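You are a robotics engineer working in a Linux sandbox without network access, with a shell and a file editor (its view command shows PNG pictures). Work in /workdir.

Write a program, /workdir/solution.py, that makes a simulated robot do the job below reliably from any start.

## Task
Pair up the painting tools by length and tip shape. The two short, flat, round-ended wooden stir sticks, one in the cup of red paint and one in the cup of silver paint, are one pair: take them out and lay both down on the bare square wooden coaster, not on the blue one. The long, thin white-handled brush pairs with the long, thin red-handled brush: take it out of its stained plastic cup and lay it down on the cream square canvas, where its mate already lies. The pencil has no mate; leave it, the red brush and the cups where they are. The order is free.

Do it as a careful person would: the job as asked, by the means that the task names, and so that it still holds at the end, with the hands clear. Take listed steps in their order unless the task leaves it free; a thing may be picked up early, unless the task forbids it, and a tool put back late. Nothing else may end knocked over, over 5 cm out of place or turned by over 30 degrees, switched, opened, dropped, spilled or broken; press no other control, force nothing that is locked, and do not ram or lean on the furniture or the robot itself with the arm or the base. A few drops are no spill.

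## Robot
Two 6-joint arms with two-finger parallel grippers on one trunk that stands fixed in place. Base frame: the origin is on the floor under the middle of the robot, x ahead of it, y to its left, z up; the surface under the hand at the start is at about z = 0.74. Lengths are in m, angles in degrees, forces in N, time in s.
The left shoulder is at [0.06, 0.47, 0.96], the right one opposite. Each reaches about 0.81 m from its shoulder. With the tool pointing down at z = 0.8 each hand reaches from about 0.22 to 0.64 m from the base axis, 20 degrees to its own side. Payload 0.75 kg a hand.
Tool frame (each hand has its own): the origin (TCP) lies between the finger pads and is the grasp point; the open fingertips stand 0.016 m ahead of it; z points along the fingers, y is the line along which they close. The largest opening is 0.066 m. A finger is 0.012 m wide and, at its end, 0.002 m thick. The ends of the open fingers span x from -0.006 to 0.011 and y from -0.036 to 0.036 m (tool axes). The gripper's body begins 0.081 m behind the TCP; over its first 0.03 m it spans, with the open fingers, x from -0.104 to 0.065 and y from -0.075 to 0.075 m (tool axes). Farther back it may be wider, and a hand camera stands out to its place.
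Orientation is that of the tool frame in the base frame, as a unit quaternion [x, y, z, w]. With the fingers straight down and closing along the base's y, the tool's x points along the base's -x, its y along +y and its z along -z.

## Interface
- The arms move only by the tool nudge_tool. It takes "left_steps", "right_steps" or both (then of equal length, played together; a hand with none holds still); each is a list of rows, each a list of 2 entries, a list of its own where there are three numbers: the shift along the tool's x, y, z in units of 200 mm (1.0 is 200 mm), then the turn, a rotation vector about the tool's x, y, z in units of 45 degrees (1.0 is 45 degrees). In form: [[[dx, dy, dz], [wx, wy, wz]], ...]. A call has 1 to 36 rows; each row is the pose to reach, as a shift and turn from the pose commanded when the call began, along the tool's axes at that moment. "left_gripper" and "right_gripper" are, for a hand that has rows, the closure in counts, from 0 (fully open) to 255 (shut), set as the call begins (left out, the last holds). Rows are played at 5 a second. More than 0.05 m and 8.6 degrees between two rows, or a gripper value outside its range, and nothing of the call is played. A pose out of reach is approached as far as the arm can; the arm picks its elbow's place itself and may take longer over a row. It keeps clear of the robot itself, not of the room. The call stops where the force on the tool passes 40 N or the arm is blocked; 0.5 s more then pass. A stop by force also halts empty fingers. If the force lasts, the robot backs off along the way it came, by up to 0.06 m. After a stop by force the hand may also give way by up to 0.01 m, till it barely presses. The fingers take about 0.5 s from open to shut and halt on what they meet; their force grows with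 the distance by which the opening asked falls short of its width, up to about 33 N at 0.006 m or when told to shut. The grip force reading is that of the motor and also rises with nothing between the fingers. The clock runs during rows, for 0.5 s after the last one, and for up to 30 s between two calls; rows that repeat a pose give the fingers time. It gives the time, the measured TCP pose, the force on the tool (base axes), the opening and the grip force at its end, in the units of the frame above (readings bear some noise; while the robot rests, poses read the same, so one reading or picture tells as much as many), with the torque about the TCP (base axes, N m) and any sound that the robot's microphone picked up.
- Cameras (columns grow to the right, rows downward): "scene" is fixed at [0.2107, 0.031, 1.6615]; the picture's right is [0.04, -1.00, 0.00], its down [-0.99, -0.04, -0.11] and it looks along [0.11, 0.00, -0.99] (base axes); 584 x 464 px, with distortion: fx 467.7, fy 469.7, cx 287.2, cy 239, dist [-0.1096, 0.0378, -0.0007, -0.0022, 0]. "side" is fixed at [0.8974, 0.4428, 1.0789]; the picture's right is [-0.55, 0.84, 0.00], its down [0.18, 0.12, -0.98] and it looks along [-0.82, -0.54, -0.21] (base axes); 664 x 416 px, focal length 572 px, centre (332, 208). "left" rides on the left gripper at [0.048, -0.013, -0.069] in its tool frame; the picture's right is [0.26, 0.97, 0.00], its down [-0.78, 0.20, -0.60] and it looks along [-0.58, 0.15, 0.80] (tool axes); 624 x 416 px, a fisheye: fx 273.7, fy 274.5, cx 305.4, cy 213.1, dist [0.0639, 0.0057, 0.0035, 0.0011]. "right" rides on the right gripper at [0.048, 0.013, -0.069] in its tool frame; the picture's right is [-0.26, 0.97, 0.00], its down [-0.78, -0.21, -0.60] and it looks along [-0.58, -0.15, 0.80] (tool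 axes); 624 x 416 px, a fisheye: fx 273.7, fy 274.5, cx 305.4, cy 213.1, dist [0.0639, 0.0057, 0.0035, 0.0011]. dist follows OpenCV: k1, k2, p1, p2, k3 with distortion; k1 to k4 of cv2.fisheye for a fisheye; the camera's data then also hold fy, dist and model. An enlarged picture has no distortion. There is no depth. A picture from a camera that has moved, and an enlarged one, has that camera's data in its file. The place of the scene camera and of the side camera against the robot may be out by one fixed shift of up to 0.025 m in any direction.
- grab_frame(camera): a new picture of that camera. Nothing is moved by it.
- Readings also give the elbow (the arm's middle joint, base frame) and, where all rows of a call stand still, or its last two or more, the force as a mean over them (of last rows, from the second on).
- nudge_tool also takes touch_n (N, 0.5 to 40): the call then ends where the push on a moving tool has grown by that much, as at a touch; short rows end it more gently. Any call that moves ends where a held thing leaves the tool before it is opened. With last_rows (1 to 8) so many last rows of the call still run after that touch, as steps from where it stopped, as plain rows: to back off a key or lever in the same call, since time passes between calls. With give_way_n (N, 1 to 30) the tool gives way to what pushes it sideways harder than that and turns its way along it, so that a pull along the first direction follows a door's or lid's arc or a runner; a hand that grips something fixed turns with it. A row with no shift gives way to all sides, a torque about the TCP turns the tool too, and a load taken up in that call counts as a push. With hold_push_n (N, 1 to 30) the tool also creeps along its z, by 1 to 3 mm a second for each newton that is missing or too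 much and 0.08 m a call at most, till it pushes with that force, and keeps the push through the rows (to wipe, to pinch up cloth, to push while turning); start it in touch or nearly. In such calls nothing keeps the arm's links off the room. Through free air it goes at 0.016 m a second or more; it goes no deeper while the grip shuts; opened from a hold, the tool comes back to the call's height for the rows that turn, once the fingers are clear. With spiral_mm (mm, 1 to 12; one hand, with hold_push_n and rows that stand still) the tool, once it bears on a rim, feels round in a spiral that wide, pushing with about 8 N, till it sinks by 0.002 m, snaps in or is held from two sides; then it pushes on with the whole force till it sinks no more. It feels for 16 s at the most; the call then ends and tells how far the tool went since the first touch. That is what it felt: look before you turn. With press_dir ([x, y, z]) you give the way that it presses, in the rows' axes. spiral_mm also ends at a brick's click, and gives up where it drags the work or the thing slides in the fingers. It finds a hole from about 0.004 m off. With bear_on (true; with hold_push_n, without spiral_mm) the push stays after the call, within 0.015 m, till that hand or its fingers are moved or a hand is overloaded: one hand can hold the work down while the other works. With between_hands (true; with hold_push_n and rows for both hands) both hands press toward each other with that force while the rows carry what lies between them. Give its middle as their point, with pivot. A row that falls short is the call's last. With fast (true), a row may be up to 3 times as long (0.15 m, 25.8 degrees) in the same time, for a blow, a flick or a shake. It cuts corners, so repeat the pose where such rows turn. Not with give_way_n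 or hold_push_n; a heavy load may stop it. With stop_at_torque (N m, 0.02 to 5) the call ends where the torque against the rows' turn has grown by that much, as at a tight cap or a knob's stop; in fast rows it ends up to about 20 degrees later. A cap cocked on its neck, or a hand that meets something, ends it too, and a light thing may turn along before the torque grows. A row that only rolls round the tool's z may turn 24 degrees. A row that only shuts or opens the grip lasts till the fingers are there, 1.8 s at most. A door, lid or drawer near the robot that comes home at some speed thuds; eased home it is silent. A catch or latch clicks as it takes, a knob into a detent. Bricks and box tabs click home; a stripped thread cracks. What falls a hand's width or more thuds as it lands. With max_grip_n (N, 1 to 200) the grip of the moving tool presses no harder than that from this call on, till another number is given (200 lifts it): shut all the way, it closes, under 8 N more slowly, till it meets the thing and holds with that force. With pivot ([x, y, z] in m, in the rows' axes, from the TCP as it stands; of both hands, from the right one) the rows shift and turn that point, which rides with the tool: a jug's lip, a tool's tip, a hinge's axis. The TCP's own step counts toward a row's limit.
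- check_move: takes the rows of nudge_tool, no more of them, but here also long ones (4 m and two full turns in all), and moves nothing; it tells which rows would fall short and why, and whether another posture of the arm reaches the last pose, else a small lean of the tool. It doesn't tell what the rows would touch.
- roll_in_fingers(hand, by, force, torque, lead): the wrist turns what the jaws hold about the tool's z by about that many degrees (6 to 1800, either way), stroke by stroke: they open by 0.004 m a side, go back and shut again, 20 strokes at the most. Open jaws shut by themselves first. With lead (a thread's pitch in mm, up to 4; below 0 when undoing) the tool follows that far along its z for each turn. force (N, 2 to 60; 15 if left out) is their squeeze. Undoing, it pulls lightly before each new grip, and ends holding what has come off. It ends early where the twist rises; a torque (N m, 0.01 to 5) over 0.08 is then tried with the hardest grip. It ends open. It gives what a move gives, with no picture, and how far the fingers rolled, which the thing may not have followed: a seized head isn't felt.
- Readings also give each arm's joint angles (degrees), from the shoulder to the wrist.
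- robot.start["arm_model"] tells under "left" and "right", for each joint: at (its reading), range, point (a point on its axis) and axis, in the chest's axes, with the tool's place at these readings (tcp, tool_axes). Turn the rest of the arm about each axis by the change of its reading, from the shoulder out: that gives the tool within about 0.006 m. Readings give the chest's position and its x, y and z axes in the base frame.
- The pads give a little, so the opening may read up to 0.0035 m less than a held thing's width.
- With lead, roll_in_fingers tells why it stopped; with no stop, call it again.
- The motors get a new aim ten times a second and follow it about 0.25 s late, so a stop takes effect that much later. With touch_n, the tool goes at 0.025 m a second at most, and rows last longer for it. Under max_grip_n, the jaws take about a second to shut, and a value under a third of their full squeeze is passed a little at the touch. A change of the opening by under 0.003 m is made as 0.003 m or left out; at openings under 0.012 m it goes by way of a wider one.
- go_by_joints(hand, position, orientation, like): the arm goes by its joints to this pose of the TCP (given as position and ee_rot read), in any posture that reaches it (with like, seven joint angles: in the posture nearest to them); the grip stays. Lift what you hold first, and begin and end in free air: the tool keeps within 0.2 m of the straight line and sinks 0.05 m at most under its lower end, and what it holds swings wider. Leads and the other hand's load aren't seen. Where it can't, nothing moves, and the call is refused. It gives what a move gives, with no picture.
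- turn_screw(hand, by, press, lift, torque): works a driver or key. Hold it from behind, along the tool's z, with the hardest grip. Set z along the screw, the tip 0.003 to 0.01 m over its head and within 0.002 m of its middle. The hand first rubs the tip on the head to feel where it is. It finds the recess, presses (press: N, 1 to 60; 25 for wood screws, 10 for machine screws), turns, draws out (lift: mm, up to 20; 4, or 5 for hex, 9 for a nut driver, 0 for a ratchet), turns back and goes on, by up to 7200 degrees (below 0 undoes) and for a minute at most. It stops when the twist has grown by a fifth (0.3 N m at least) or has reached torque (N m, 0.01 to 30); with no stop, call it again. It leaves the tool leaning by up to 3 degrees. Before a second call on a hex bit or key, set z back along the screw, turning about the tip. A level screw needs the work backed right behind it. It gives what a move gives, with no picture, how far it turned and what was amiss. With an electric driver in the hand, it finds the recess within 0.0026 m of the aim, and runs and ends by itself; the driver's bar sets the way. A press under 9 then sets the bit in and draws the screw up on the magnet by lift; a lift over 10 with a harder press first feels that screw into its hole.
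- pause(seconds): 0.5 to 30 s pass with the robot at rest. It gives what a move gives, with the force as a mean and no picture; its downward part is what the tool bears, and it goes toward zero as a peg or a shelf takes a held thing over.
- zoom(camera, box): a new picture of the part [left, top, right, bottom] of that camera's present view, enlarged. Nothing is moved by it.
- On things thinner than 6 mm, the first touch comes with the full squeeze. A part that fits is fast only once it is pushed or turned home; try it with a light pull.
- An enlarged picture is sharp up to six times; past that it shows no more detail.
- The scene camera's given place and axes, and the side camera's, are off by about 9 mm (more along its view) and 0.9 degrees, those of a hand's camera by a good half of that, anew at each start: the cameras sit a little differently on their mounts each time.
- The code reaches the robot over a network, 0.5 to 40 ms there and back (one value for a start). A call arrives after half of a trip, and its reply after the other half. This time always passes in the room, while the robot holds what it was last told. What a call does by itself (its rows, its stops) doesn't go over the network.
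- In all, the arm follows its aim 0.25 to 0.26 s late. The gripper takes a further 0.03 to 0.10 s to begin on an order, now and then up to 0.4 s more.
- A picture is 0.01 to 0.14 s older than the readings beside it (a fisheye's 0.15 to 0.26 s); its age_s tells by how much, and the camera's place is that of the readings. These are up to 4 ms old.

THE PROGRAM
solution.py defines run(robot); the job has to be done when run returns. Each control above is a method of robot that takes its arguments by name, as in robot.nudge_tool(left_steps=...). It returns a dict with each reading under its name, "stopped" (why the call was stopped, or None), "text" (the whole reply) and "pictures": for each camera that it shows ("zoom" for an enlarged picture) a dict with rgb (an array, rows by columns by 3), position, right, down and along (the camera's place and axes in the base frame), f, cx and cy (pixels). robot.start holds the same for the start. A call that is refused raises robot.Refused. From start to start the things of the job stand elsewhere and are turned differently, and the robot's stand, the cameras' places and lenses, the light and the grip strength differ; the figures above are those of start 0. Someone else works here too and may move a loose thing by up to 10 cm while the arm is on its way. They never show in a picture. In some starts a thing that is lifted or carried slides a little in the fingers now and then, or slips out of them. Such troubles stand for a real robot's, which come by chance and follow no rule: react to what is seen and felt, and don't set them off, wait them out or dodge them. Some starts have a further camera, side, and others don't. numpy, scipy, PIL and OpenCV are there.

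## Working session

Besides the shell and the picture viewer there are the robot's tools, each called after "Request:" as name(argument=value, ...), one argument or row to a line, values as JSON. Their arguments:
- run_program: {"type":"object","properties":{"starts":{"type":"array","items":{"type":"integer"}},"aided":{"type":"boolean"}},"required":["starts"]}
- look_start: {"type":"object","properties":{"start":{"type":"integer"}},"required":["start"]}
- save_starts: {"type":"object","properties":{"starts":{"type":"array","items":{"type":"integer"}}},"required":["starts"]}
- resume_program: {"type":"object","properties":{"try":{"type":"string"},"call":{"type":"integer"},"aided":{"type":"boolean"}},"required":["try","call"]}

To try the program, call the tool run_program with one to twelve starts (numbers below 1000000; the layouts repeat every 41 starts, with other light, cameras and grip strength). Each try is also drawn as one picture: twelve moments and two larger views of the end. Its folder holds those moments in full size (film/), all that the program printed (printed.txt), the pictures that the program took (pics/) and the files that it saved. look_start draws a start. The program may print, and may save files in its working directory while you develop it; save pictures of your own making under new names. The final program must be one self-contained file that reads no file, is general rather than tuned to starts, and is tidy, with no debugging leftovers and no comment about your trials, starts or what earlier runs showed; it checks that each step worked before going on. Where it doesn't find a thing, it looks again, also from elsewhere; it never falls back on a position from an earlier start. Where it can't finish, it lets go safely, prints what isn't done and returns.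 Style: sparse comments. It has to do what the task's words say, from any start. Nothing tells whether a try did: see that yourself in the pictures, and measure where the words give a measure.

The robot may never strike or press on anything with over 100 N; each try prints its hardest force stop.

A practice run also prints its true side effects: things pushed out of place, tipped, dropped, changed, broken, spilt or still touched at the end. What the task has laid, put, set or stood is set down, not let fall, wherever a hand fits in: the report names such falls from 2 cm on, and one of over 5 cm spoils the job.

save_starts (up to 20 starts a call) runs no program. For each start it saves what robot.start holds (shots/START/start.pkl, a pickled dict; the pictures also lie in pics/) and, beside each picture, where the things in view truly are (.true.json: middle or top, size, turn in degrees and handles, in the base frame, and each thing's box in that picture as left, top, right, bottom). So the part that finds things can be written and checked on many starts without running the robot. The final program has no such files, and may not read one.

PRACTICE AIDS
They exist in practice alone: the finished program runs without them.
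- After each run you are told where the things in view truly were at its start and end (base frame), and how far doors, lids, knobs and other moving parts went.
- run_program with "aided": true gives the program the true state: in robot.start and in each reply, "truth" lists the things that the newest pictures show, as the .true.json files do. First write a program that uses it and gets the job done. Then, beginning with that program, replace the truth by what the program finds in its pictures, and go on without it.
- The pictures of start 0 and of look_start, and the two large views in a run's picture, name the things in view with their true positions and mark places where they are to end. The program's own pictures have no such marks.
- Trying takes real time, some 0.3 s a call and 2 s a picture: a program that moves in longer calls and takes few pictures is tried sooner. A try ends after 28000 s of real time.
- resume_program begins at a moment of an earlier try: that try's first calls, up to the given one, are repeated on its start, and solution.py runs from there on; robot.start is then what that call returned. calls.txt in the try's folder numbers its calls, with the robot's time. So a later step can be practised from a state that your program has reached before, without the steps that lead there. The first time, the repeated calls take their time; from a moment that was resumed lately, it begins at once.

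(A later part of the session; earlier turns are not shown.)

View /workdir/dev/m1.png

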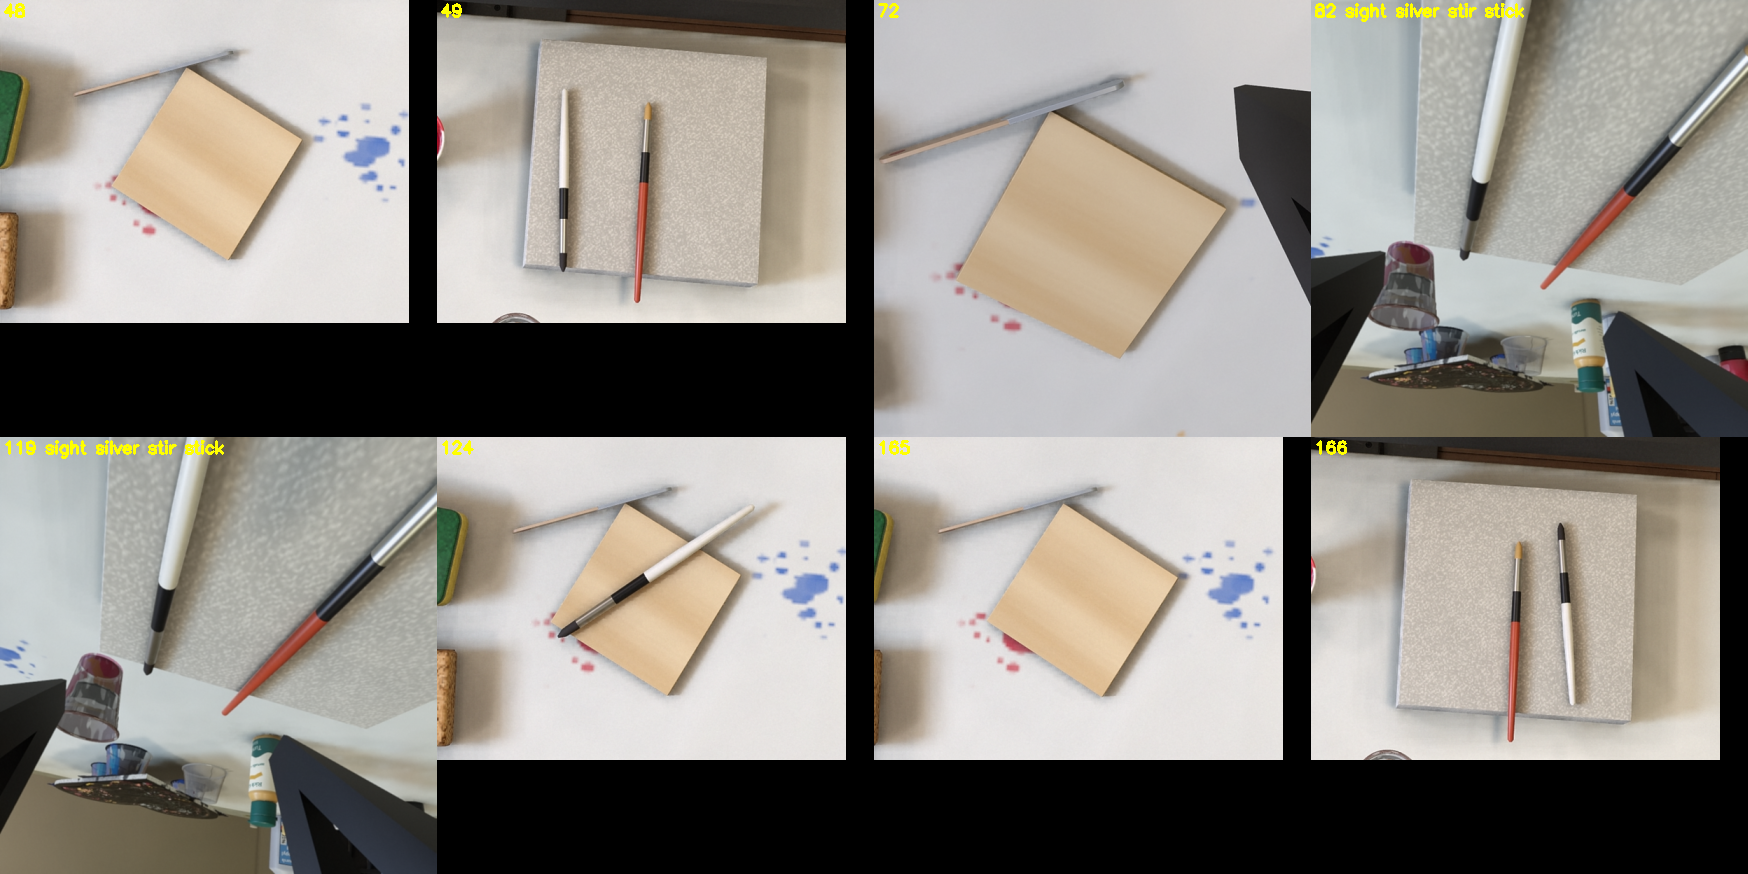

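```bash
cd /workdir && ls dev runs | head -80 && wc -l dev/*.py && cat dev/build.sh
```

```text
dev:
a.txt
b.txt
base0.py
build.sh
dbg.py
dims.py
drops.py
exp2.py
exp3.py
exp6.py
find.py
fing.py
fing2.py
fit.py
geom.py
hov.py
hovs.py
ident.py
ident0.pkl
ident1.pkl
ident10.pkl
ident15.pkl
ident2.pkl
ident4.pkl
job.py
lg.sh
m1.png
m2.png
mont.py
mounts.pkl
old
plan.py
rolls.py
sm.py
stat.py
sub.py
t_fit.py
t_hov2.py
t_hov3.py
t_hover.py
t_laid.py
t_lib.py
t_plan.py
t_scene.py
t_seek.py
v.py

runs:
003_start0
004_start0
004_start1
004_start10
004_start15
004_start2
004_start4
005_start0
006_start1
006_start2
006_start3
006_start4
006_start5
006_start6
007_start7
008_start7
008_start8
008_start9
009_start10
009_start11
009_start12
009_start13
009_start14
009_start15
010_start16
010_start17
010_start18
010_start19
010_start20
010_start21
010_start22
    13 dev/base0.py
    64 dev/dbg.py
    34 dev/dims.py
    29 dev/drops.py
    63 dev/exp2.py
    82 dev/exp3.py
    46 dev/exp6.py
   309 dev/find.py
    20 dev/fing.py
    47 dev/fing2.py
   431 dev/fit.py
   184 dev/geom.py
     8 dev/hov.py
    10 dev/hovs.py
    66 dev/ident.py
   425 dev/job.py
    17 dev/mont.py
   242 dev/plan.py
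    16 dev/rolls.py
    18 dev/sm.py
    14 dev/stat.py
     4 dev/sub.py
    34 dev/t_fit.py
    26 dev/t_hov2.py
    43 dev/t_hov3.py
    35 dev/t_hover.py
    11 dev/t_laid.py
    23 dev/t_lib.py
    38 dev/t_plan.py
    21 dev/t_scene.py
    12 dev/t_seek.py
     5 dev/v.py
  2390 total
#!/bin/bash
# build.sh dev [extra.py]  |  build.sh final
cd /workdir
if [ "$1" = final ]; then cat dev/{geom,fit,find,plan,job}.py | grep -vE '^\s*(LOG|KEEP|SURVEY|TRUTH)\(' > solution.py
else cat dev/{geom,fit,find,plan,job}.py $2 dev/dbg.py > solution.py; fi
python3 -m py_compile solution.py && wc -l solution.py; rm -rf __pycache__
```

```bash
cd /workdir && cat dev/job.py
```

```text
class Interrupted(Exception):
    pass


class Hand:
    def __init__(self, robot, name):
        start = robot.start
        self.robot, self.name, self.side = robot, name, 1 if name == "left" else -1
        self.reach = Reach(start["arm_model"][name], np.array(start["chest position"]))
        self.read(start)
        self.aim = (self.p, self.axes)
        self.hold, self.parked = None, False
        self.camera = HandCamera(robot, self)

    def read(self, reply):
        self.p = np.array(reply[self.name + "_position"], float)
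        self.axes = Rotation.from_quat(reply[self.name + "_ee_rot"]).as_matrix()
        self.gap, self.force = reply[self.name + "_finger_gap"], reply[self.name + "_force"]

    def play(self, poses, gap=None, **options):
        self.parked = False
        if gap is not None:
            options[self.name + "_gripper"] = int(round(255 * (1 - gap / OPEN)))
        poses = [self.reach.ease(*pose) for pose in poses]
        for first in range(0, len(poses), 36):
            part, (p0, axes0) = poses[first:first + 36], self.aim
            rows = [[(axes0.T @ (p - p0) / 0.2).tolist(), (turn_vector(axes0.T @ axes) / (np.pi / 4)).tolist()]
                    for p, axes in part]
            try:
                reply = self.robot.nudge_tool(**{self.name + "_steps": rows}, **options)
            except self.robot.Refused as why:
                raise Interrupted(why) from None
            self.read(reply)
            self.aim, trouble = part[-1], reply["stopped"]
            LOG('  move', self.name, len(rows), self.p, (self.p - self.aim[0]) * 1e3, np.degrees(np.linalg.norm(turn_vector(self.axes.T @ self.aim[1]))), self.gap, reply[self.name + '_force'], reply['stopped'], reply['time_s'])
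            if np.linalg.norm(self.aim[0] - self.p) > 0.045 or np.linalg.norm(turn_vector(self.axes.T @ self.aim[1])) > 0.2:
                trouble = trouble or "the arm fell short"
            if trouble and ("left the tool" in trouble or (self.hold and self.gap < 0.002)):
                self.hold, trouble = None, "it slipped out of the fingers"
            if trouble:
                self.aim = (self.p, self.axes)
                raise Interrupted(trouble)

    def route(self, waypoints, step, start=None):
        poses = [start or self.aim]
        for p, axes in waypoints:
            poses += self.reach.path(*poses[-1], p, axes, step)
        return poses[1:] + poses[-1:]

    def go(self, *waypoints, step=0.03, **options):
        self.play(self.route(waypoints, step), **options)

    def fingers(self, gap, rows=3, **options):
        self.play([self.aim] * rows, gap=gap, **options)

    def offset(self, p, axes):
        """The pose to command so that the trailing arm comes to rest at this one."""
        lag = self.aim[0] - self.p
        return p + unit(lag) * min(np.linalg.norm(lag), 0.03), axes @ self.axes.T @ self.aim[1]

    def held_up(self):
        return self.p[2] - self.aim[0][2] > 0.016

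    def settle(self, p, axes, within):
        for _ in range(2):
            self.go(self.offset(p, axes), step=0.015)
            if np.linalg.norm(self.p - p) < within or self.held_up():
                break

    def centre(self, p):
        """Brings the fingers round p, closely from side to side: a stick that one finger pushes along the rim rolls."""
        for _ in range(6):
            error = self.axes.T @ (p - self.p)
            LOG('  centre', error * 1e3)
            wrong = np.abs(error) > (0.006, 0.0012, 0.005)
            if not wrong.any():
                break
            self.go((self.aim[0] + self.axes @ (error * wrong * (0.7, 1.0, 0.7)), self.aim[1]))

    def rise(self, shift, step=0.012):
        """Friction holds the arm back when it starts upward, so it is asked again for what it lacks."""
        goal = self.p + shift
        self.go((self.aim[0] + shift, self.aim[1]), step=step)
        if goal[2] - self.p[2] > 0.005:
            self.go((self.aim[0] + UP * (goal[2] - self.p[2]), self.aim[1]), step=step)

    def sink(self, p, axes, firmness=1.0):
        """Goes down past p in short steps, until the arm trails and pushes more than it does in free air."""
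        target, axes = self.offset(p, axes)
        target[2] = min(target[2], p[2] - 0.004)
        loads = []
        for height in np.arange(0.007, -0.018, -0.004):
            self.go((target + UP * height, axes), step=0.005)
            loads.append((self.p[2] - self.aim[0][2]) / 0.003 + self.force[2] / 5)
            if loads[-1] - min(loads) > firmness or self.held_up():
                break

    def let_go(self):
        """Takes the push off the surface, opens and lifts clear."""
        self.hold = None
        self.go((self.p + UP * 0.008, self.axes))
        self.fingers(LOOSE)
        self.rise(UP * 0.05, step=0.03)

    def back_off(self):
        try:
            if not self.hold:
                self.fingers(max(self.gap, LOOSE))
            self.rise(UP * 0.03)
        except Interrupted as why:
            print(f"{self.name} hand: {why}")

    def travel(self, p, axes, height=0.94, **options):
        p0, axes0 = self.aim
        self.go(self.reach.ease(np.r_[p0[:2], max(p0[2], height)], axes0), (np.r_[p[:2], max(p[2], height)], axes),
                (p, axes), step=0.04, **options)

    def park(self):
        """Out of the fixed camera's view of the table; low if there is something to drop."""
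        for _ in range(3):
            if self.parked:
                return
            try:
                if self.hold:
                    self.travel(*self.hold.laying(np.array([0.33, 0.5 * self.side, 0.86]), 90 - 90 * np.sign(self.hold.angle), 0.0))
                else:
                    self.travel(np.array([0.27, 0.58 * self.side, 1.05]), tool_axes(0, 0), 0.97, gap=OPEN)
                    if np.linalg.norm(self.p - self.aim[0]) > 0.015:
                        self.aim = (self.p, self.axes)
                self.parked = True
            except Interrupted as why:
                print(f"{self.name} hand: {why}")
                self.back_off()


class Job:
    def __init__(self, robot):
        self.hands = [Hand(robot, name) for name in ("right", "left")]
        self.scene = Camera(robot, "scene")
        self.layout, self.first_picture = Layout(), None
        self.shifts, self.cups = [], {}
        self.tries, self.pinches = dict.fromkeys(TOOLS, 0), {tool: [] for tool in TOOLS}
        self.handled, self.unlaid = set(), set()

    def viewpoints(self):
        """The fixed camera, then the free hands' cameras from above the table."""
        for hand in self.hands:
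            hand.park()
        yield self.scene
        yield self.scene
        for x, y in ((0.42, 0.08), (0.3, 0.22)):
            for hand in self.hands:
                if hand.hold:
                    continue
                try:
                    hand.travel(np.array([x, y * hand.side, 0.97]), tool_axes(-15 * hand.side, -10))
                except Interrupted as why:
                    print(f"{hand.name} hand: {why}")
                hand.camera.calibrate()
                yield hand.camera
                hand.park()

    def find_tool(self, camera, frame, tool, cups, close_ups, squares):
        """A tool that was seen in its cup stands in no other, and can lie only where the picture has changed."""
        if tool in self.cups:
            cups = [cup for cup in cups if np.linalg.norm((cup[1] - self.cups[tool])[:2]) < 0.14]
            if camera is self.scene:
                frame.changed = ramp(np.abs(frame.image - self.first_picture).max(-1), 0.04, 0.12)
        laid = seek_laid(*close_ups[tool.goal], tool) if tool in self.handled and tool.goal in close_ups else ()
        return likeliest(chain(laid, seek_standing(camera, cups, tool), seek_lying(camera, frame, tool, squares)))

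    def survey(self):
        layout = Layout()
        for camera in self.viewpoints():
            held = [hand.hold.tool for hand in self.hands if hand.hold]
            wanted = [tool for tool in TOOLS if tool not in held]
            frame, close_ups = camera.frame(), {}
            KEEP('survey', None)
            cups = find_cups(frame)
            if self.first_picture is None:
                self.first_picture = frame.image
            if not len(layout.busy):
                layout.busy, layout.bulky = find_clutter(frame)
            for surface in (COASTER, CANVAS):
                if surface not in layout.squares or any(t.goal is surface and t not in layout.rods for t in wanted):
                    found = find_square(camera, frame, surface)
                    if found:
                        close_ups[surface] = found
                        layout.squares[surface] = found[0]
            layout.cups += [place for value, place, _ in cups if value > 0.45 and not any(
                square.covers(frame.view.at_height(place, square.centre[2])) for square in layout.squares.values())]
            for tool in wanted:
                rod = layout.rods.get(tool) or self.find_tool(camera, frame, tool, cups, close_ups, layout.squares.values())
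                if rod:
                    layout.add(rod)
                    if rod.standing:
                        self.cups[tool] = rod.rim
            if all(tool.goal in layout.squares for tool in held) and (held or all(map(layout.knows, wanted))):
                break
        layout.cups += self.cups.values()
        self.layout = layout
        for hand in self.hands:
            hand.park()
        SURVEY(self)

    def register(self, mapped, measured):
        """Moves the map, and the fixed camera with it, toward where a hand has found a thing."""
        self.shifts.append(np.clip(self.scene.shift + (measured - mapped) * [1, 1, 0], -0.05, 0.05))
        usual = np.median(self.shifts, 0)
        by = usual + np.clip(self.shifts[-1] - usual, -0.015, 0.015) - self.scene.shift
        self.scene.shift = self.scene.shift + by
        self.cups = {tool: rim + by for tool, rim in self.cups.items()}
        self.layout.shift(by)
        LOG('register', (measured - mapped) * 1e3, self.scene.shift * 1e3)

    def plan(self, tool, options):
        layout = self.layout
        terrain, square = Terrain(layout, tool), layout.squares[tool.goal]
        company = layout.company(tool)
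        mates = [other for other in TOOLS if other is not tool and other.goal is tool.goal and not layout.done(other)]
        if not mates or len(company):
            return best_plan(terrain, options, lanes(tool, square, company, False))
        mate = mates[0]
        mate_terrain = Terrain(layout, mate)
        mate_options = grips(self.hands, mate_terrain, layout.rods[mate]) if mate in layout.rods else []

        def afterwards(spot, azimuth):
            opposite = [(0.0, 2 * square.centre - spot, azimuth + flip) for flip in (0, 180)]
            plan = best_plan(mate_terrain, mate_options, opposite)
            return min(plan.cost, 12.0) if plan else 12.0

        return best_plan(terrain, options, lanes(tool, square, company, True), afterwards)

    def sight(self, hand, rod, spread, angle):
        edges = hand.camera.close_up(rod.extent(), 2 * spread[0])
        KEEP('sight ' + rod.tool.name, hand)
        seen, support = locate_rod(edges, rod, spread, angle)
        if support < 0.5:
            return None
        return seen if seen.standing else Rod.between(seen.tool, seen.tip, seen.at(seen.tool.length))

    def fetch(self, hand, hold):
        """Closes in on a tool, looking again at each stage, then grips it and lifts it clear."""
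        tool = hold.tool
        mapped = self.layout.rods[tool]
        p, axes = hold.taking(mapped)
        hand.travel(p - axes[:, 2] * STAND_OFF, axes, gap=OPEN)
        hand.camera.calibrate()
        doubt = min(0.014 + 0.008 * self.tries[tool], 0.038)
        rod = self.sight(hand, mapped, [doubt, doubt, 0.008], 4.0)
        if not rod and not mapped.standing:
            rod = self.sight(hand, mapped, [0.02, 0.02, 0.02], (11.0, 11.0, 5.0))
        if not rod:
            raise Interrupted("it is not where it was seen")
        if rod.standing:
            self.register(mapped.rim, rod.rim)
        else:
            self.pinches[tool].append(hold)
        p, axes = hold.taking(rod)
        hand.settle(p - axes[:, 2] * (0.043 if rod.standing else 0.06), axes, 0.01)
        rod = self.sight(hand, rod, [0.007] * 3, 1.5)
        if not rod:
            raise Interrupted("it is not where it was seen")
        if not rod.standing:
            hand.fingers(hold.gap + 0.0003 * abs(hold.skew))
        p, axes = hold.taking(rod)
        hand.settle(p - axes[:, 2] * (0.0 if rod.standing else 0.018), axes, 0.007)
        if hand.held_up():
            raise Interrupted("something is in the fingers' way")
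        rod = self.sight(hand, rod, [0.004] * 3, 1.5) or rod
        p = rod.at(hold.station) - axes[:, 2] * hold.depth
        if rod.standing:
            hand.centre(p)
        else:
            hand.sink(p, axes, 1.3)
        TRUTH('open', hand, hold)
        self.handled.add(tool)
        hand.fingers(0.0, rows=7, max_grip_n=15 if rod.standing else 22)
        TRUTH('closed', hand, hold)
        if not 0.003 < hand.gap < 0.013:
            raise Interrupted("the fingers missed it")
        hand.hold = Hold.of(rod, hand.p, hand.axes)
        LOG('gripped', hand.gap, hand.hold.station, hand.hold.angle, hand.hold.depth)
        del self.layout.rods[tool]
        self.unlaid.add(tool)
        hand.rise(way_out(rod))

    def carry(self, plan):
        """Takes the held tool to just over its place, never higher than what is still ahead calls for.

        The arm hangs below its aim wherever the shoulder has to lift.
        """
        hand, hold, terrain = plan.hand, plan.hand.hold, Terrain(self.layout, plan.hold.tool)
        p, axes = hold.laying(plan.spot, plan.azimuth, plan.dip)
        hover = p + UP * (HOVER + 0.0012 * plan.dip)
        poses = [(hand.p, hand.axes)] + hand.reach.path(hand.p, hand.axes, hover, axes, 0.015)
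        droop = UP * 0.1 * np.abs(np.linspace(0, hold.tool.length, 17) - hold.station)[:, None]
        lowest = [q[2] + 0.02 - min(terrain.low.room(np.vstack([hold.rod_in(q, a).spine() - droop, q + FINGER_ENDS @ a.T])),
                                    terrain.tall.room(q + HAND_BODY @ a.T)) for q, a in poses]
        heights = [max(hand.p[2] - 0.015 * k, hover[2], *lowest[max(k - 1, 0):]) for k in range(len(poses))]
        LOG('carry heights', np.round((np.array(heights) - hover[2]) * 1e3).astype(int))
        if heights[0] > hand.p[2] + 0.005:
            hand.rise(UP * (heights[0] - hand.p[2]), step=0.02)
        poses = [(np.r_[q[:2], z], a) for (q, a), z in zip(poses, heights)]
        sags = np.diff([hand.reach.solve(*pose)[0][0] for pose in poses]) < 0
        hand.go(*[(q + UP * SAG * sag, a) for (q, a), sag in zip(poses[1:], sags)], (hover, axes), step=0.025)

    def set_down(self, plan, level=np.eye(3)):
        hand = plan.hand
        p, axes = hand.hold.laying(plan.spot, plan.azimuth, plan.dip)
        axes = level.T @ axes
        hand.settle(p + UP * 0.02, axes, 0.005)
        self.unlaid.discard(hand.hold.tool)
        hand.sink(p, axes)
        LOG('down', (hand.p - p) * 1e3, plan.spot, plan.azimuth)
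        TRUTH('down', hand, hand.hold)
        hand.let_go()

    def deliver(self, hand):
        """Lays the held tool in its place. Looks the table over again if that place is not where it was."""
        tool, confirmed = hand.hold.tool, False
        for _ in range(4):
            plan = hand.hold and tool.goal in self.layout.squares and self.plan(tool, [(0.0, hand, hand.hold)])
            if not plan:
                return
            LOG('PLAN lay', tool.name, plan.spot, plan.azimuth, plan.dip, plan.cost)
            self.carry(plan)
            mapped = self.layout.squares[tool.goal]
            square, level = (refind_coaster if tool.goal is COASTER else refind_canvas)(hand.camera, mapped)
            KEEP('hover ' + tool.name, hand)
            TRUTH('hover', hand, hand.hold)
            turned = wrap(bearing(square.axes[:, 0]) - bearing(mapped.axes[:, 0])) if square else np.inf
            LOG('refound', square and (square.centre - mapped.centre) * 1e3, turned)
            if abs(turned) < 15 and np.linalg.norm(square.centre - mapped.centre) < (0.06 if confirmed else 0.035):
                self.register(mapped.centre, square.centre)
                spot = square.place(mapped.local(plan.spot))
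                return self.set_down(plan._replace(spot=spot, azimuth=plan.azimuth + turned), level)
            if confirmed:
                return self.set_down(plan)
            self.survey()
            again = self.layout.squares.get(tool.goal)
            confirmed = again is not None and np.linalg.norm(again.centre - mapped.centre) < 0.008

    def put_aside(self, hand):
        """Lays the held tool on a clear part of the table, where both hands may reach it."""
        tool, layout = hand.hold.tool, self.layout
        taken = cKDTree(np.vstack([layout.busy] + [square.spread(1.0, 30) for square in layout.squares.values()])[:, :2])
        places = []
        for spot in lattice(np.arange(0.3, 0.6, 0.03), np.arange(-0.45, 0.46, 0.03), (TABLE,)):
            for azimuth in range(0, 360, 30):
                gap = taken.query(Rod.through(tool, spot, azimuth, 0.0).spine()[:, :2])[0].min()
                places.append((4 * np.linalg.norm(spot[:2] - [0.4, 0.0]) + 9 * ramp(gap, 0.03, 0.0), spot, azimuth))
        plan = best_plan(Terrain(layout, tool), [(0.0, hand, hand.hold)], sorted(places, key=itemgetter(0)))
        if plan:
            self.carry(plan)
            self.set_down(plan)

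    def abandon(self, hand):
        """The last resort: the held tool goes straight down onto whatever is under it."""
        rod = hand.hold.rod_in(hand.p, hand.axes)
        with contextlib.suppress(Interrupted):
            hand.go(hand.hold.laying(np.r_[rod.middle[:2], TABLE], bearing(rod.axes[:, 0]), 0.0), step=0.005, touch_n=15)
        hand.let_go()

    def move(self, hand, hold):
        self.tries[hold.tool] += 1
        for step in [partial(self.fetch, hold=hold)] + [self.deliver] * 3 + [self.put_aside] * 3 + [self.abandon]:
            try:
                step(hand)
            except Interrupted as why:
                print(f"{hold.tool.name}: {why}")
                hand.back_off()
            if not hand.hold:
                break

    def wanting(self, tool):
        """A tool that only fell into its place is laid there afresh."""
        if self.layout.done(tool):
            return tool in self.unlaid and len(self.pinches[tool]) < 3 and self.tries[tool] < 9
        return self.layout.knows(tool) and self.tries[tool] < 9

    def next_grip(self):
        """If no grip suits the tool's place as well, it is taken anyhow, to be put aside and taken anew."""
        for tool in filter(self.wanting, TOOLS):
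            options = grips(self.hands, Terrain(self.layout, tool), self.layout.rods[tool], self.pinches[tool])
            plan = self.plan(tool, options)
            LOG('PLAN', tool.name, len(options), *((plan.hand.name, plan.hold.angle, plan.hold.station, f'{plan.hold.skew}/{plan.hold.cant}/{plan.hold.gap}', plan.spot, plan.azimuth, plan.dip, plan.cost) if plan else ()))
            if plan:
                return plan.hand, plan.hold
            if options and not self.layout.done(tool):
                return options[0][1:]
        return None

    def work(self):
        while True:
            self.survey()
            grip = self.next_grip()
            if not grip:
                break
            self.move(*grip)

    def give_up(self):
        for hand in self.hands:
            with contextlib.suppress(Interrupted):
                if hand.hold:
                    self.abandon(hand)
            hand.park()

    def report(self):
        for tool in TOOLS:
            if not self.layout.done(tool):
                print(f"Not done: the {tool.name} is not seen lying on the {tool.goal.name}.")


def run(robot):
    job = Job(robot)
    try:
        job.work()
    except Exception as error:
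        LOG('CRASH', __import__('traceback').format_exc())
        print(f"Stopped early: {error!r}")
        job.give_up()
    job.report()
```

```bash
cd /workdir && cat dev/geom.py dev/find.py
```

```text
"""Lays the two stir sticks on the wooden coaster and the white brush on the canvas."""
import contextlib
import copy
from collections import namedtuple
from functools import partial
from itertools import chain
from operator import itemgetter

import cv2
import numpy as np
from scipy import ndimage
from scipy.spatial import cKDTree
from scipy.spatial.transform import Rotation

UP = np.array([0.0, 0.0, 1.0])
TABLE = 0.74
OPEN = 0.066
FINGER_TIP = 0.016


def unit(v):
    v = np.asarray(v, float)
    return v / np.maximum(np.linalg.norm(v, axis=-1, keepdims=True), 1e-12)


def heading(degrees):
    a = np.radians(degrees)
    return np.stack([np.cos(a), np.sin(a), 0.0 * a], -1)


def bearing(v):
    return float(np.degrees(np.arctan2(v[1], v[0])))


def wrap(degrees, period=360.0):
    return (degrees + period / 2) % period - period / 2


def turn(vector):
    return Rotation.from_rotvec(vector).as_matrix()


def turn_vector(matrix):
    return Rotation.from_matrix(matrix).as_rotvec()


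def levelling(normal):
    """The smallest turn that sets normal upright."""
    axis = np.cross(normal, UP)
    return turn(unit(axis) * np.arctan2(np.linalg.norm(axis), normal[2]))


def lattice(xs, ys, zs):
    return np.array([(x, y, z) for x in xs for y in ys for z in zs])


def main_axis(points):
    return np.linalg.svd((points - points.mean(0)) * [1, 1, 0], full_matrices=False)[2][0]


def ramp(value, zero, one):
    return np.clip((value - zero) / (one - zero), 0.0, 1.0)


def tool_axes(azimuth, tilt):
    """Fingers down, the hand facing azimuth, then swung forward by tilt."""
    f, t = heading(azimuth), np.radians(tilt)
    z = f * np.sin(t) - UP * np.cos(t)
    x = -f * np.cos(t) - UP * np.sin(t)
    return np.column_stack([x, np.cross(z, x), z])


class View:
    """A picture with its camera model."""

    def __init__(self, picture):
        self.rgb = np.asarray(picture["rgb"], np.float32)
        self.h, self.w = self.rgb.shape[:2]
        self.origin = np.array(picture["position"], float)
        u, _, vt = np.linalg.svd(np.column_stack([picture[k] for k in ("right", "down", "along")]))
        self.axes = u @ vt
        self.f = np.array([picture["f"], picture.get("fy", picture["f"])], float)
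        self.c = np.array([picture["cx"], picture["cy"]], float)
        self.fisheye = picture.get("model") == "fisheye"
        self.dist = None if picture.get("dist") is None else np.array(picture["dist"], float)

    def project(self, points):
        q = (np.asarray(points, float) - self.origin) @ self.axes
        k = self.dist
        if self.fisheye:
            r = np.maximum(np.hypot(q[..., 0], q[..., 1]), 1e-9)
            a = np.arctan2(r, q[..., 2])
            s = np.minimum(a * a, 3.0)
            xy = q[..., :2] * (a * (1 + s * (k[0] + s * (k[1] + s * (k[2] + s * k[3])))) / r)[..., None]
        else:
            xy = q[..., :2] / np.maximum(q[..., 2:], 1e-4)
            if k is not None:
                x, y = xy[..., 0], xy[..., 1]
                s = np.minimum(x * x + y * y, 2.0)
                g = 1 + s * (k[0] + s * (k[1] + s * k[4]))
                xy = np.stack([x * g + 2 * k[2] * x * y + k[3] * (s + 2 * x * x),
                               y * g + k[2] * (s + 2 * y * y) + 2 * k[3] * x * y], -1)
        return xy * self.f + self.c

    def at_height(self, point, z):
        """Where the line of sight through point meets the level z."""
        return self.origin + (point - self.origin) * (z - self.origin[2]) / (point[2] - self.origin[2])

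    def inside(self, pixels, margin=1.0):
        x, y = pixels[..., 0], pixels[..., 1]
        return (x >= margin) & (y >= margin) & (x <= self.w - 1 - margin) & (y <= self.h - 1 - margin)


def sample(image, pixels):
    shape = pixels.shape[:-1]
    flat = np.clip(pixels.reshape(-1, 2), -1e4, 1e4).astype(np.float32)
    count = len(flat)
    flat = np.resize(flat, (-(-count // 512), 512, 2))
    out = cv2.remap(image, flat, None, cv2.INTER_LINEAR, borderMode=cv2.BORDER_REPLICATE)
    return out.reshape((-1,) + image.shape[2:])[:count].reshape(shape + image.shape[2:])


class Reach:
    """Closed-form joint angles of one arm, elbow up."""

    def __init__(self, model, chest):
        points = np.array(model["point"], float) + chest
        self.shoulder = points[1]
        upper, fore = points[3] - points[1], points[5] - points[3]
        self.upper, self.fore = np.linalg.norm(upper), np.linalg.norm(fore)
        self.span = self.upper + self.fore - 0.004
        self.hand = np.linalg.norm(np.array(model["tcp"]) + chest - points[5])
        self.crank = model["at"][3] - np.degrees(np.arccos(unit(upper) @ unit(fore)))
        self.limits = np.array(model["range"], float)[[1, 3, 4, 5, 6]]

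    def solve(self, p, axes):
        """Gives the joint angles from the shoulder's pitch on, the elbow and the wrist."""
        wrist = p - self.hand * axes[:, 2]
        w = wrist - self.shoulder
        cosine = (w @ w - self.upper ** 2 - self.fore ** 2) / (2 * self.upper * self.fore)
        bend = np.arccos(np.clip(cosine, -1, 1))
        a1 = np.arctan2(np.hypot(w[0], w[1]), w[2]) - np.arctan2(
            self.fore * np.sin(bend), self.upper + self.fore * np.cos(bend))
        out = unit([w[0], w[1], 0.0])
        side = np.array([-out[1], out[0], 0.0])
        along = out * np.sin(a1 + bend) + UP * np.cos(a1 + bend)
        under = out * np.cos(a1 + bend) - UP * np.sin(a1 + bend)
        z = axes[:, 2]
        twist = np.arctan2(z @ side, z @ under)
        hinge = side * np.cos(twist) - under * np.sin(twist)
        angles = np.degrees([a1, bend, twist, np.arccos(np.clip(z @ along, -1, 1)),
                             np.arctan2(hinge @ axes[:, 0], hinge @ axes[:, 1])])
        angles += [-self.crank, self.crank, 0, 0, 0]
        return angles, self.shoulder + self.upper * (out * np.sin(a1) + UP * np.cos(a1)), wrist

    def margin(self, q, wrist):
        """Degrees left to the nearest joint limit or straight wrist; 1.5 mm of reach count as one."""
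        room = np.minimum(q - self.limits[:, 0], self.limits[:, 1] - q)
        return min(room[0] * 2, *room[1:], q[3] - 4, 1 + (self.span - np.linalg.norm(wrist - self.shoulder)) / 0.0015)

    def ease(self, p, axes):
        """Draws a pose in toward the shoulder, at its height, until it is within reach."""
        w = p - self.hand * axes[:, 2] - self.shoulder
        excess = np.hypot(w[0], w[1]) - np.sqrt(max(self.span ** 2 - w[2] ** 2, 0.01))
        return p - unit(w * [1, 1, 0]) * max(excess, 0.0), axes

    def split(self, p, axes):
        """Orientation as a swing from straight down and a heading counted from the arm's plane."""
        z = axes[:, 2]
        swing = np.cross(-UP, z)
        swing = unit(swing) * np.arctan2(np.linalg.norm(swing), -z[2])
        facing = bearing(-(turn(-swing) @ axes)[:, 0])
        plane = bearing(p - self.hand * z - self.shoulder)
        return swing, plane + wrap(facing - plane)

    def path(self, p0, axes0, p1, axes1, step=0.03, angle=7.0):
        s0, h0 = self.split(p0, axes0)
        s1, h1 = self.split(p1, axes1)
        if np.linalg.norm(turn_vector(axes0.T @ axes1)) < 0.3:
            h1 = h0 + wrap(h1 - h0)
        swept = abs(h1 - h0) + np.degrees(np.linalg.norm(s1 - s0))
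        n = int(max(1, np.ceil(np.linalg.norm(p1 - p0) / step), np.ceil(swept / angle)))
        return [(p0 + (p1 - p0) * t, turn(s0 + (s1 - s0) * t) @ tool_axes(h0 + (h1 - h0) * t, 0))
                for t in np.arange(1, n + 1) / n]


class Overhead:
    """A view redrawn as from straight above, true for things at the height of centre."""

    def __init__(self, edges, centre, reach, cell=0.0025):
        n = np.ceil(np.broadcast_to(reach, 2) / cell).astype(int)
        fine = np.dstack(np.mgrid[-2 * n[0]:2 * n[0] + 2, -2 * n[1]:2 * n[1] + 2, 0:1][..., 0])
        points = centre + (fine - [0.5, 0.5, 0.0]) * cell / 2
        pixels = edges.view.project(points)
        size = (2 * n[1] + 1, 2 * n[0] + 1)
        self.cell, self.points = cell, cv2.resize(points, size, interpolation=cv2.INTER_AREA)
        self.image = cv2.resize(sample(edges.sharp, pixels), size, interpolation=cv2.INTER_AREA)
        self.changed = sample(edges.changed, pixels[::2, ::2])
        self.seen = cv2.erode(edges.open_at(pixels)[::2, ::2].astype(np.float32), np.ones((3, 3), np.uint8))
        gx, gy = (cv2.Sobel(self.image, cv2.CV_32F, *order) / 8 for order in ((0, 1), (1, 0)))
        self.grain = cv2.GaussianBlur(grain_of(gx, gy, 0.025) * self.seen[..., None], (0, 0), 0.8)

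    def mean(self, field, offsets, weights=1.0):
        """For each cell, the mean of field at these offsets from it."""
        cells = np.rint(offsets[:, :2] / self.cell).astype(int)
        n = np.abs(cells).max()
        kernel = np.zeros((2 * n + 1, 2 * n + 1), np.float32)
        np.add.at(kernel, tuple((cells + n).T), weights / len(cells))
        return cv2.filter2D((field * self.seen).astype(np.float32), -1, kernel, borderType=cv2.BORDER_CONSTANT)

    def edged(self, offsets, tangents):
        return sum(self.mean(self.grain[..., k], offsets, grain_along(tangents)[:, k]) for k in (0, 1))

    def peaks(self, score, azimuths, keep, apart):
        """The best places for a pattern, as (score, place, azimuth)."""
        best, which = np.full(self.seen.shape, -np.inf), np.zeros(self.seen.shape)
        for azimuth in azimuths:
            scores = score(azimuth)
            which[scores > best] = azimuth
            best = np.maximum(best, scores)
        rows, cols = np.nonzero(best == ndimage.maximum_filter(best, 2 * int(apart / self.cell) + 1))
        return [(best[rows[k], cols[k]], self.points[rows[k], cols[k]], which[rows[k], cols[k]])
                for k in np.argsort(-best[rows, cols])[:keep]]


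WORK_MIDDLE, WORK_REACH = np.array([0.5, 0.0, 0.0]), (0.33, 0.62)


def workspace(frame, z):
    return Overhead(frame, WORK_MIDDLE + UP * z, WORK_REACH)


def guess_squares(top, surface, azimuths, keep=3):
    colour = surface.colour(top.image)
    brush = cv2.dilate(reddish(top.image), np.ones((5, 5), np.uint8))

    def score(azimuth):
        square = Square(surface, np.zeros(3), turn(UP * np.radians(azimuth)))
        points, tangents, outward = square.sides()
        inner = top.mean(colour, square.spread(0.86, 15))
        if surface is COASTER:
            return top.edged(points, tangents) + 0.6 * inner - 0.4 * top.mean(colour, points + outward * 0.009)
        return top.edged(points, tangents) + 0.4 * inner + 0.2 * ramp(top.mean(brush, square.spread(0.9, 21)), 0, 0.02)

    return [(value, Square(surface, place, turn(UP * np.radians(azimuth))))
            for value, place, azimuth in top.peaks(score, azimuths, keep, 0.03)]


def fit_square(edges, square, spread, angle):
    """Gives the fitted square, and the support for each of its sides (0 where hidden)."""
    spread = np.r_[spread, np.radians([angle, angle, 5.0])]
    depths = [np.r_[unit(square.centre - edges.view.origin) * d * spread[2], np.zeros(3)] for d in (0.0, -1.0, 1.0)]
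    x, _, support = max((edges.refine(square.shape, x, spread, (22, 14, 9, 6, 4, 3, 2.5)) for x in depths),
                        key=itemgetter(1))
    sides = np.array([share(side) for side in np.split(support, 4)])
    LOG('  square', square.surface.name, square.centre, x[:3] * 1e3, np.degrees(x[3:]), sides, edges.shows(square.surface.colour, square.moved(x).spread(0.8)))
    return square.moved(x), sides


def find_square(camera, frame, surface):
    """Gives the square and a close-up of it in which it lies at its true height, or None."""
    best, found = 2.5, None
    for value, guess in guess_squares(workspace(frame, surface.top), surface, np.arange(0, 90, 3.0)):
        LOG('  guess', surface.name, value, guess.centre)
        if value < 0.5 or best > 3.1:
            break
        edges = camera.close_up(guess.spread(1.0, 2), 0.035)
        square, sides = fit_square(edges, guess, [0.008, 0.008, 0.015], camera.doubt)
        quality = sides.sum() + 2 * min(sides.min(), 0.25)
        if quality > best and edges.shows(surface.colour, square.spread(0.8)) > 0.6:
            best, found = quality, (square, edges)
    if not found:
        return None
    square, edges = found
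    centre, level = edges.view.at_height(square.centre, surface.top), levelling(square.axes[:, 2])
    edges.view.origin = centre + level @ (edges.view.origin - square.centre)
    edges.view.axes = level @ edges.view.axes
    square = Square(surface, centre, level @ square.axes)
    if surface is CANVAS:
        square.marks = find_marks(edges, square)
    return square, edges


def refind_coaster(camera, coaster):
    """The coaster as a hand camera sees it from just above, levelled about the hand. Also gives that turn."""
    frame, p = camera.frame(), camera.hand.p
    azimuths, fits = bearing(coaster.axes[:, 0]) + np.arange(-44, 46, 4.0), []
    for height in (-0.009, 0.0, 0.009, 0.018):
        for _, guess in guess_squares(Overhead(frame, coaster.centre + UP * height, 0.14, 0.002), COASTER, azimuths, 2):
            fitted, sides = fit_square(frame, guess, [0.008, 0.008, 0.008], camera.doubt)
            corner = np.minimum(sides, np.roll(sides, 1)).max()
            if corner > 0.45 and sides.sum() > 1.4 and frame.shows(tan, fitted.spread(0.8)) > 0.5:
                border = frame.shows(wooden, fitted.centre + 0.95 * (fitted.sides()[0] - fitted.centre))
                fits.append((sides.sum() + 1.5 * border - 20 * abs(fitted.centre[2] - coaster.centre[2]), fitted))
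    if not fits:
        return None, None
    fitted = max(fits, key=itemgetter(0))[1]
    level = levelling(fitted.axes[:, 2])
    return Square(COASTER, p + level @ (fitted.centre - p), level @ fitted.axes, coaster.marks), level


def find_marks(edges, canvas):
    """The red and the black parts of the brush that lies on the canvas, in the canvas's axes."""
    top = Overhead(edges, canvas.centre + UP * 0.004, 0.14, 0.002)
    over = (top.seen > 0) & canvas.covers(top.points, -0.008)
    return {colour: canvas.local(top.points[over & (colour(top.image) > 0.6)]) for colour in (reddish, sooty)}


def refind_canvas(camera, canvas):
    """From just above, the canvas's pale edges hardly show, so it is placed by the brush on it."""
    top = Overhead(camera.frame(), canvas.centre + UP * 0.004, 0.17, 0.002)
    matched = seen = np.zeros_like(top.seen)
    for colour, local in canvas.marks.items():
        if len(local):
            field = cv2.dilate(colour(top.image), np.ones((3, 3), np.uint8))
            matched = matched + top.mean(field - 0.7 * ndimage.uniform_filter(field, 15), local @ canvas.axes.T)
            seen = seen + top.mean(top.seen, local @ canvas.axes.T)
    distance = np.linalg.norm(top.points - canvas.centre, axis=2)
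    cell = np.unravel_index(np.argmax(matched - 0.25 * seen - 2.0 * distance), distance.shape)
    LOG('  marks', top.points[cell] - canvas.centre, matched[cell], seen[cell])
    if matched[cell] < max(0.12, 0.3 * seen[cell]):
        return None, None
    return Square(CANVAS, top.points[cell] - UP * 0.004, canvas.axes, canvas.marks), np.eye(3)


def find_cups(frame):
    """Round rims of a cup's size, each with how much it shows of every tool's paint."""
    top = workspace(frame, TABLE + PAPER_CUP.height)
    radial = heading(np.arange(0, 360, 5.0))
    rims = top.edged(np.vstack([radial * 0.024, radial * 0.027]), np.tile(np.cross(UP, radial), (2, 1)))
    cups = []
    for value, place, _ in top.peaks(lambda _: rims, (0,), 10, 0.04):
        inside = place + np.vstack([radial * 0.008, radial * 0.016])
        if value > 0.22:
            cups.append((value, place, {tool: frame.shows(tool.paint, inside) for tool in TOOLS}))
    LOG('  cups', [(round(float(v), 2), p[:2].round(3).tolist(), np.round(list(c.values()), 1).tolist()) for v, p, c in cups])
    return cups


def seek_standing(camera, cups, tool):
    """Like the other searches, yields what might be the tool as (quality, rod)."""
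    likely = [(value + np.sqrt(paints[tool]), place) for value, place, paints in cups
              if paints[tool] > 0.25 or (value > 0.45 and max(paints.values()) < 0.7)]
    for _, place in sorted(likely, key=lambda cup: -cup[0])[:3]:
        tips = np.array([Rod.leaning(tool, place, azimuth).tip for azimuth in range(0, 360, 45)])
        edges = camera.close_up(np.vstack([tips, place]), 0.012)
        rod, support = locate_rod(edges, Rod.leaning(tool, place, 0.0), [0.006, 0.006, 0.02],
                                  (camera.doubt + 1.0, camera.doubt + 1.0, 150.0))
        paint = edges.shows(tool.paint, rod.rim + heading(np.arange(0, 360, 10)) * 0.013) if tool.flat else 1.0
        rim = edges.view.at_height(rod.rim, TABLE + tool.cup.height)
        yield (min(support - 0.08, rod.likeness(edges) + 0.1, paint + 0.3),
               Rod.leaning(tool, rim, bearing(rod.axes[:, 0])))


def guess_lying(top, tool, keep):
    handle, mark = tool.handle(top.image), tool.mark(top.image)
    stray = reddish(top.image) * (tool.mark is not reddish)

    def score(azimuth):
        rod = Rod.through(tool, np.zeros(3), azimuth, 0.0)
        points, tangents, _ = tool.outline(rod.tip, rod.axes, UP, tool.length)
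        marked, side = rod.at(tool.marked), rod.axes[:, 1] * 0.0095
        contrast = top.mean(mark, np.vstack([marked, marked + side, marked - side]),
                            np.repeat([3.0, -1.5, -1.5], len(marked)))
        return ((top.edged(points, tangents) + 0.5 * contrast - 2 * top.mean(stray, rod.spine())).clip(min=0.0)
                * (0.2 + 0.8 * top.mean(handle, rod.at(tool.clean)))
                * (0.2 + 0.8 * ramp(top.mean(top.changed, rod.spine()), 0.1, 0.5)))

    guesses = top.peaks(score, np.arange(0, 360, 5.0), keep, 0.012)
    LOG('  lying?', tool.name, [(round(float(v), 2), p[:2].round(3).tolist(), int(a)) for v, p, a in guesses])
    return [Rod.through(tool, place, azimuth, 0.0) for value, place, azimuth in guesses if value > 0.25]


def resting(view, rod, squares):
    """The pose of a tool seen along these lines of sight: flat on a square or the table, or propped on a square."""
    tool, line = rod.tool, rod.at(np.linspace(0, rod.tool.length, 41))
    heights = np.full(2, TABLE + tool.half_thick)
    for square in squares:
        over = square.covers(np.array([view.at_height(point, square.surface.top) for point in line]))
        if over[20]:
            heights[:] = square.surface.top + tool.half_thick
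            break
        if over.any():
            k = np.flatnonzero(over)
            end, run = (0, 40 - k[-1]) if k[0] < 20 else (1, k[0])
            heights[end] += (square.surface.top - TABLE) * 40 / run
    return Rod.between(tool, view.at_height(line[0], heights[0]), view.at_height(line[-1], heights[1]))


def judge_lying(edges, guess, squares, spread, angles):
    rod, support = locate_rod(edges, guess, spread, angles)
    return support * np.sqrt(rod.likeness(edges)), resting(edges.view, rod, squares)


def seek_laid(square, edges, tool):
    top = Overhead(edges, square.centre + UP * tool.half_thick, square.surface.side / 2 + 0.07, 0.0015)
    for guess in guess_lying(top, tool, 3):
        yield judge_lying(edges, guess, [square], [0.003, 0.003, 0.004], (2.0, 2.0, 2.0))


def seek_lying(camera, frame, tool, squares):
    for guess in guess_lying(workspace(frame, TABLE + 0.01), tool, 8):
        yield judge_lying(camera.close_up(guess.extent(), 0.03), guess, squares, [0.005, 0.005, 0.025], (6.0, 6.0, 3.0))


def likeliest(candidates):
    best, found = 0.62, None
    for quality, rod in candidates:
        LOG('  candidate', rod.tool.name, rod.standing, rod.middle, round(bearing(rod.axes[:, 0])), round(np.degrees(np.arcsin(-rod.axes[2, 0]))), quality)
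        if quality > best:
            best, found = quality, rod
        if best > 0.75:
            break
    return found


def find_clutter(frame):
    """Points where something other than the bare table shows: all of them, and those of bulky things."""
    top = workspace(frame, TABLE + 0.02)
    busy = ((pale(top.image) < 0.4) & (top.seen > 0)).astype(np.uint8)
    disc = cv2.getStructuringElement(cv2.MORPH_ELLIPSE, (9, 9))
    bulky = cv2.morphologyEx(cv2.morphologyEx(busy, cv2.MORPH_CLOSE, np.ones((3, 3), np.uint8)), cv2.MORPH_OPEN, disc)
    return top.points[(busy > 0) | (top.seen == 0)], top.points[bulky > 0]


class Camera:
    """The fixed camera, shifted to agree with what the hands have measured."""

    doubt = 1.0

    def __init__(self, robot, name):
        self.robot, self.name = robot, name
        self.lens = View(robot.start["pictures"][name])
        self.shift = np.zeros(3)

    def stated(self):
        return copy.copy(self.lens)

    def corrected(self, view):
        view.origin = view.origin + self.shift
        return view

    def hidden(self, view):
        return None

    def edges(self, picture):
        view = self.corrected(View(picture))
        return Edges(view, self.hidden(view))

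    def frame(self):
        return self.edges(self.robot.grab_frame(camera=self.name)["pictures"][self.name])

    def close_up(self, points, border):
        """An enlarged picture round these points."""
        view = self.corrected(self.stated())
        pixels = view.project(np.vstack([points + sign * border * view.axes[:, k] for sign in (-1, 1) for k in (0, 1)]))
        low, high, size = pixels.min(0), pixels.max(0), np.array([view.w, view.h])
        half = np.clip((high - low).max() / 2, view.w / 12, 190)
        middle = np.clip((low + high) / 2, half, size - half)
        box = [int(v) for v in np.r_[middle - half, middle + half]]
        return self.edges(self.robot.zoom(camera=self.name, box=box)["pictures"]["zoom"])


class HandCamera(Camera):
    """A hand's camera, placed where the fingers show it to be."""

    doubt = 4.0

    def __init__(self, robot, hand):
        super().__init__(robot, hand.name)
        self.hand, self.mount, self.certainty = hand, np.zeros(6), 0.0
        self.seat = hand.axes.T @ (self.lens.origin - hand.p), hand.axes.T @ self.lens.axes

    def stated(self):
        view = copy.copy(self.lens)
        view.origin, view.axes = self.hand.p + self.hand.axes @ self.seat[0], self.hand.axes @ self.seat[1]
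        return view

    def corrected(self, view):
        view.origin = view.origin + self.hand.axes @ self.mount[:3]
        view.axes = turn(self.hand.axes @ self.mount[3:]) @ view.axes
        return view

    def hidden(self, view):
        return finger_mask(view, self.hand.p, self.hand.axes, self.hand.gap)

    def calibrate(self):
        if self.certainty < 0.8 and self.hand.gap > OPEN - 0.002:
            view = View(self.robot.grab_frame(camera=self.name)["pictures"][self.name])
            mount, certainty = fit_mount(view, self.hand.p, self.hand.axes)
            LOG('  mount', mount[:3] * 1e3, certainty)
            if certainty > max(self.certainty, 0.55):
                self.mount, self.certainty = mount, certainty
```

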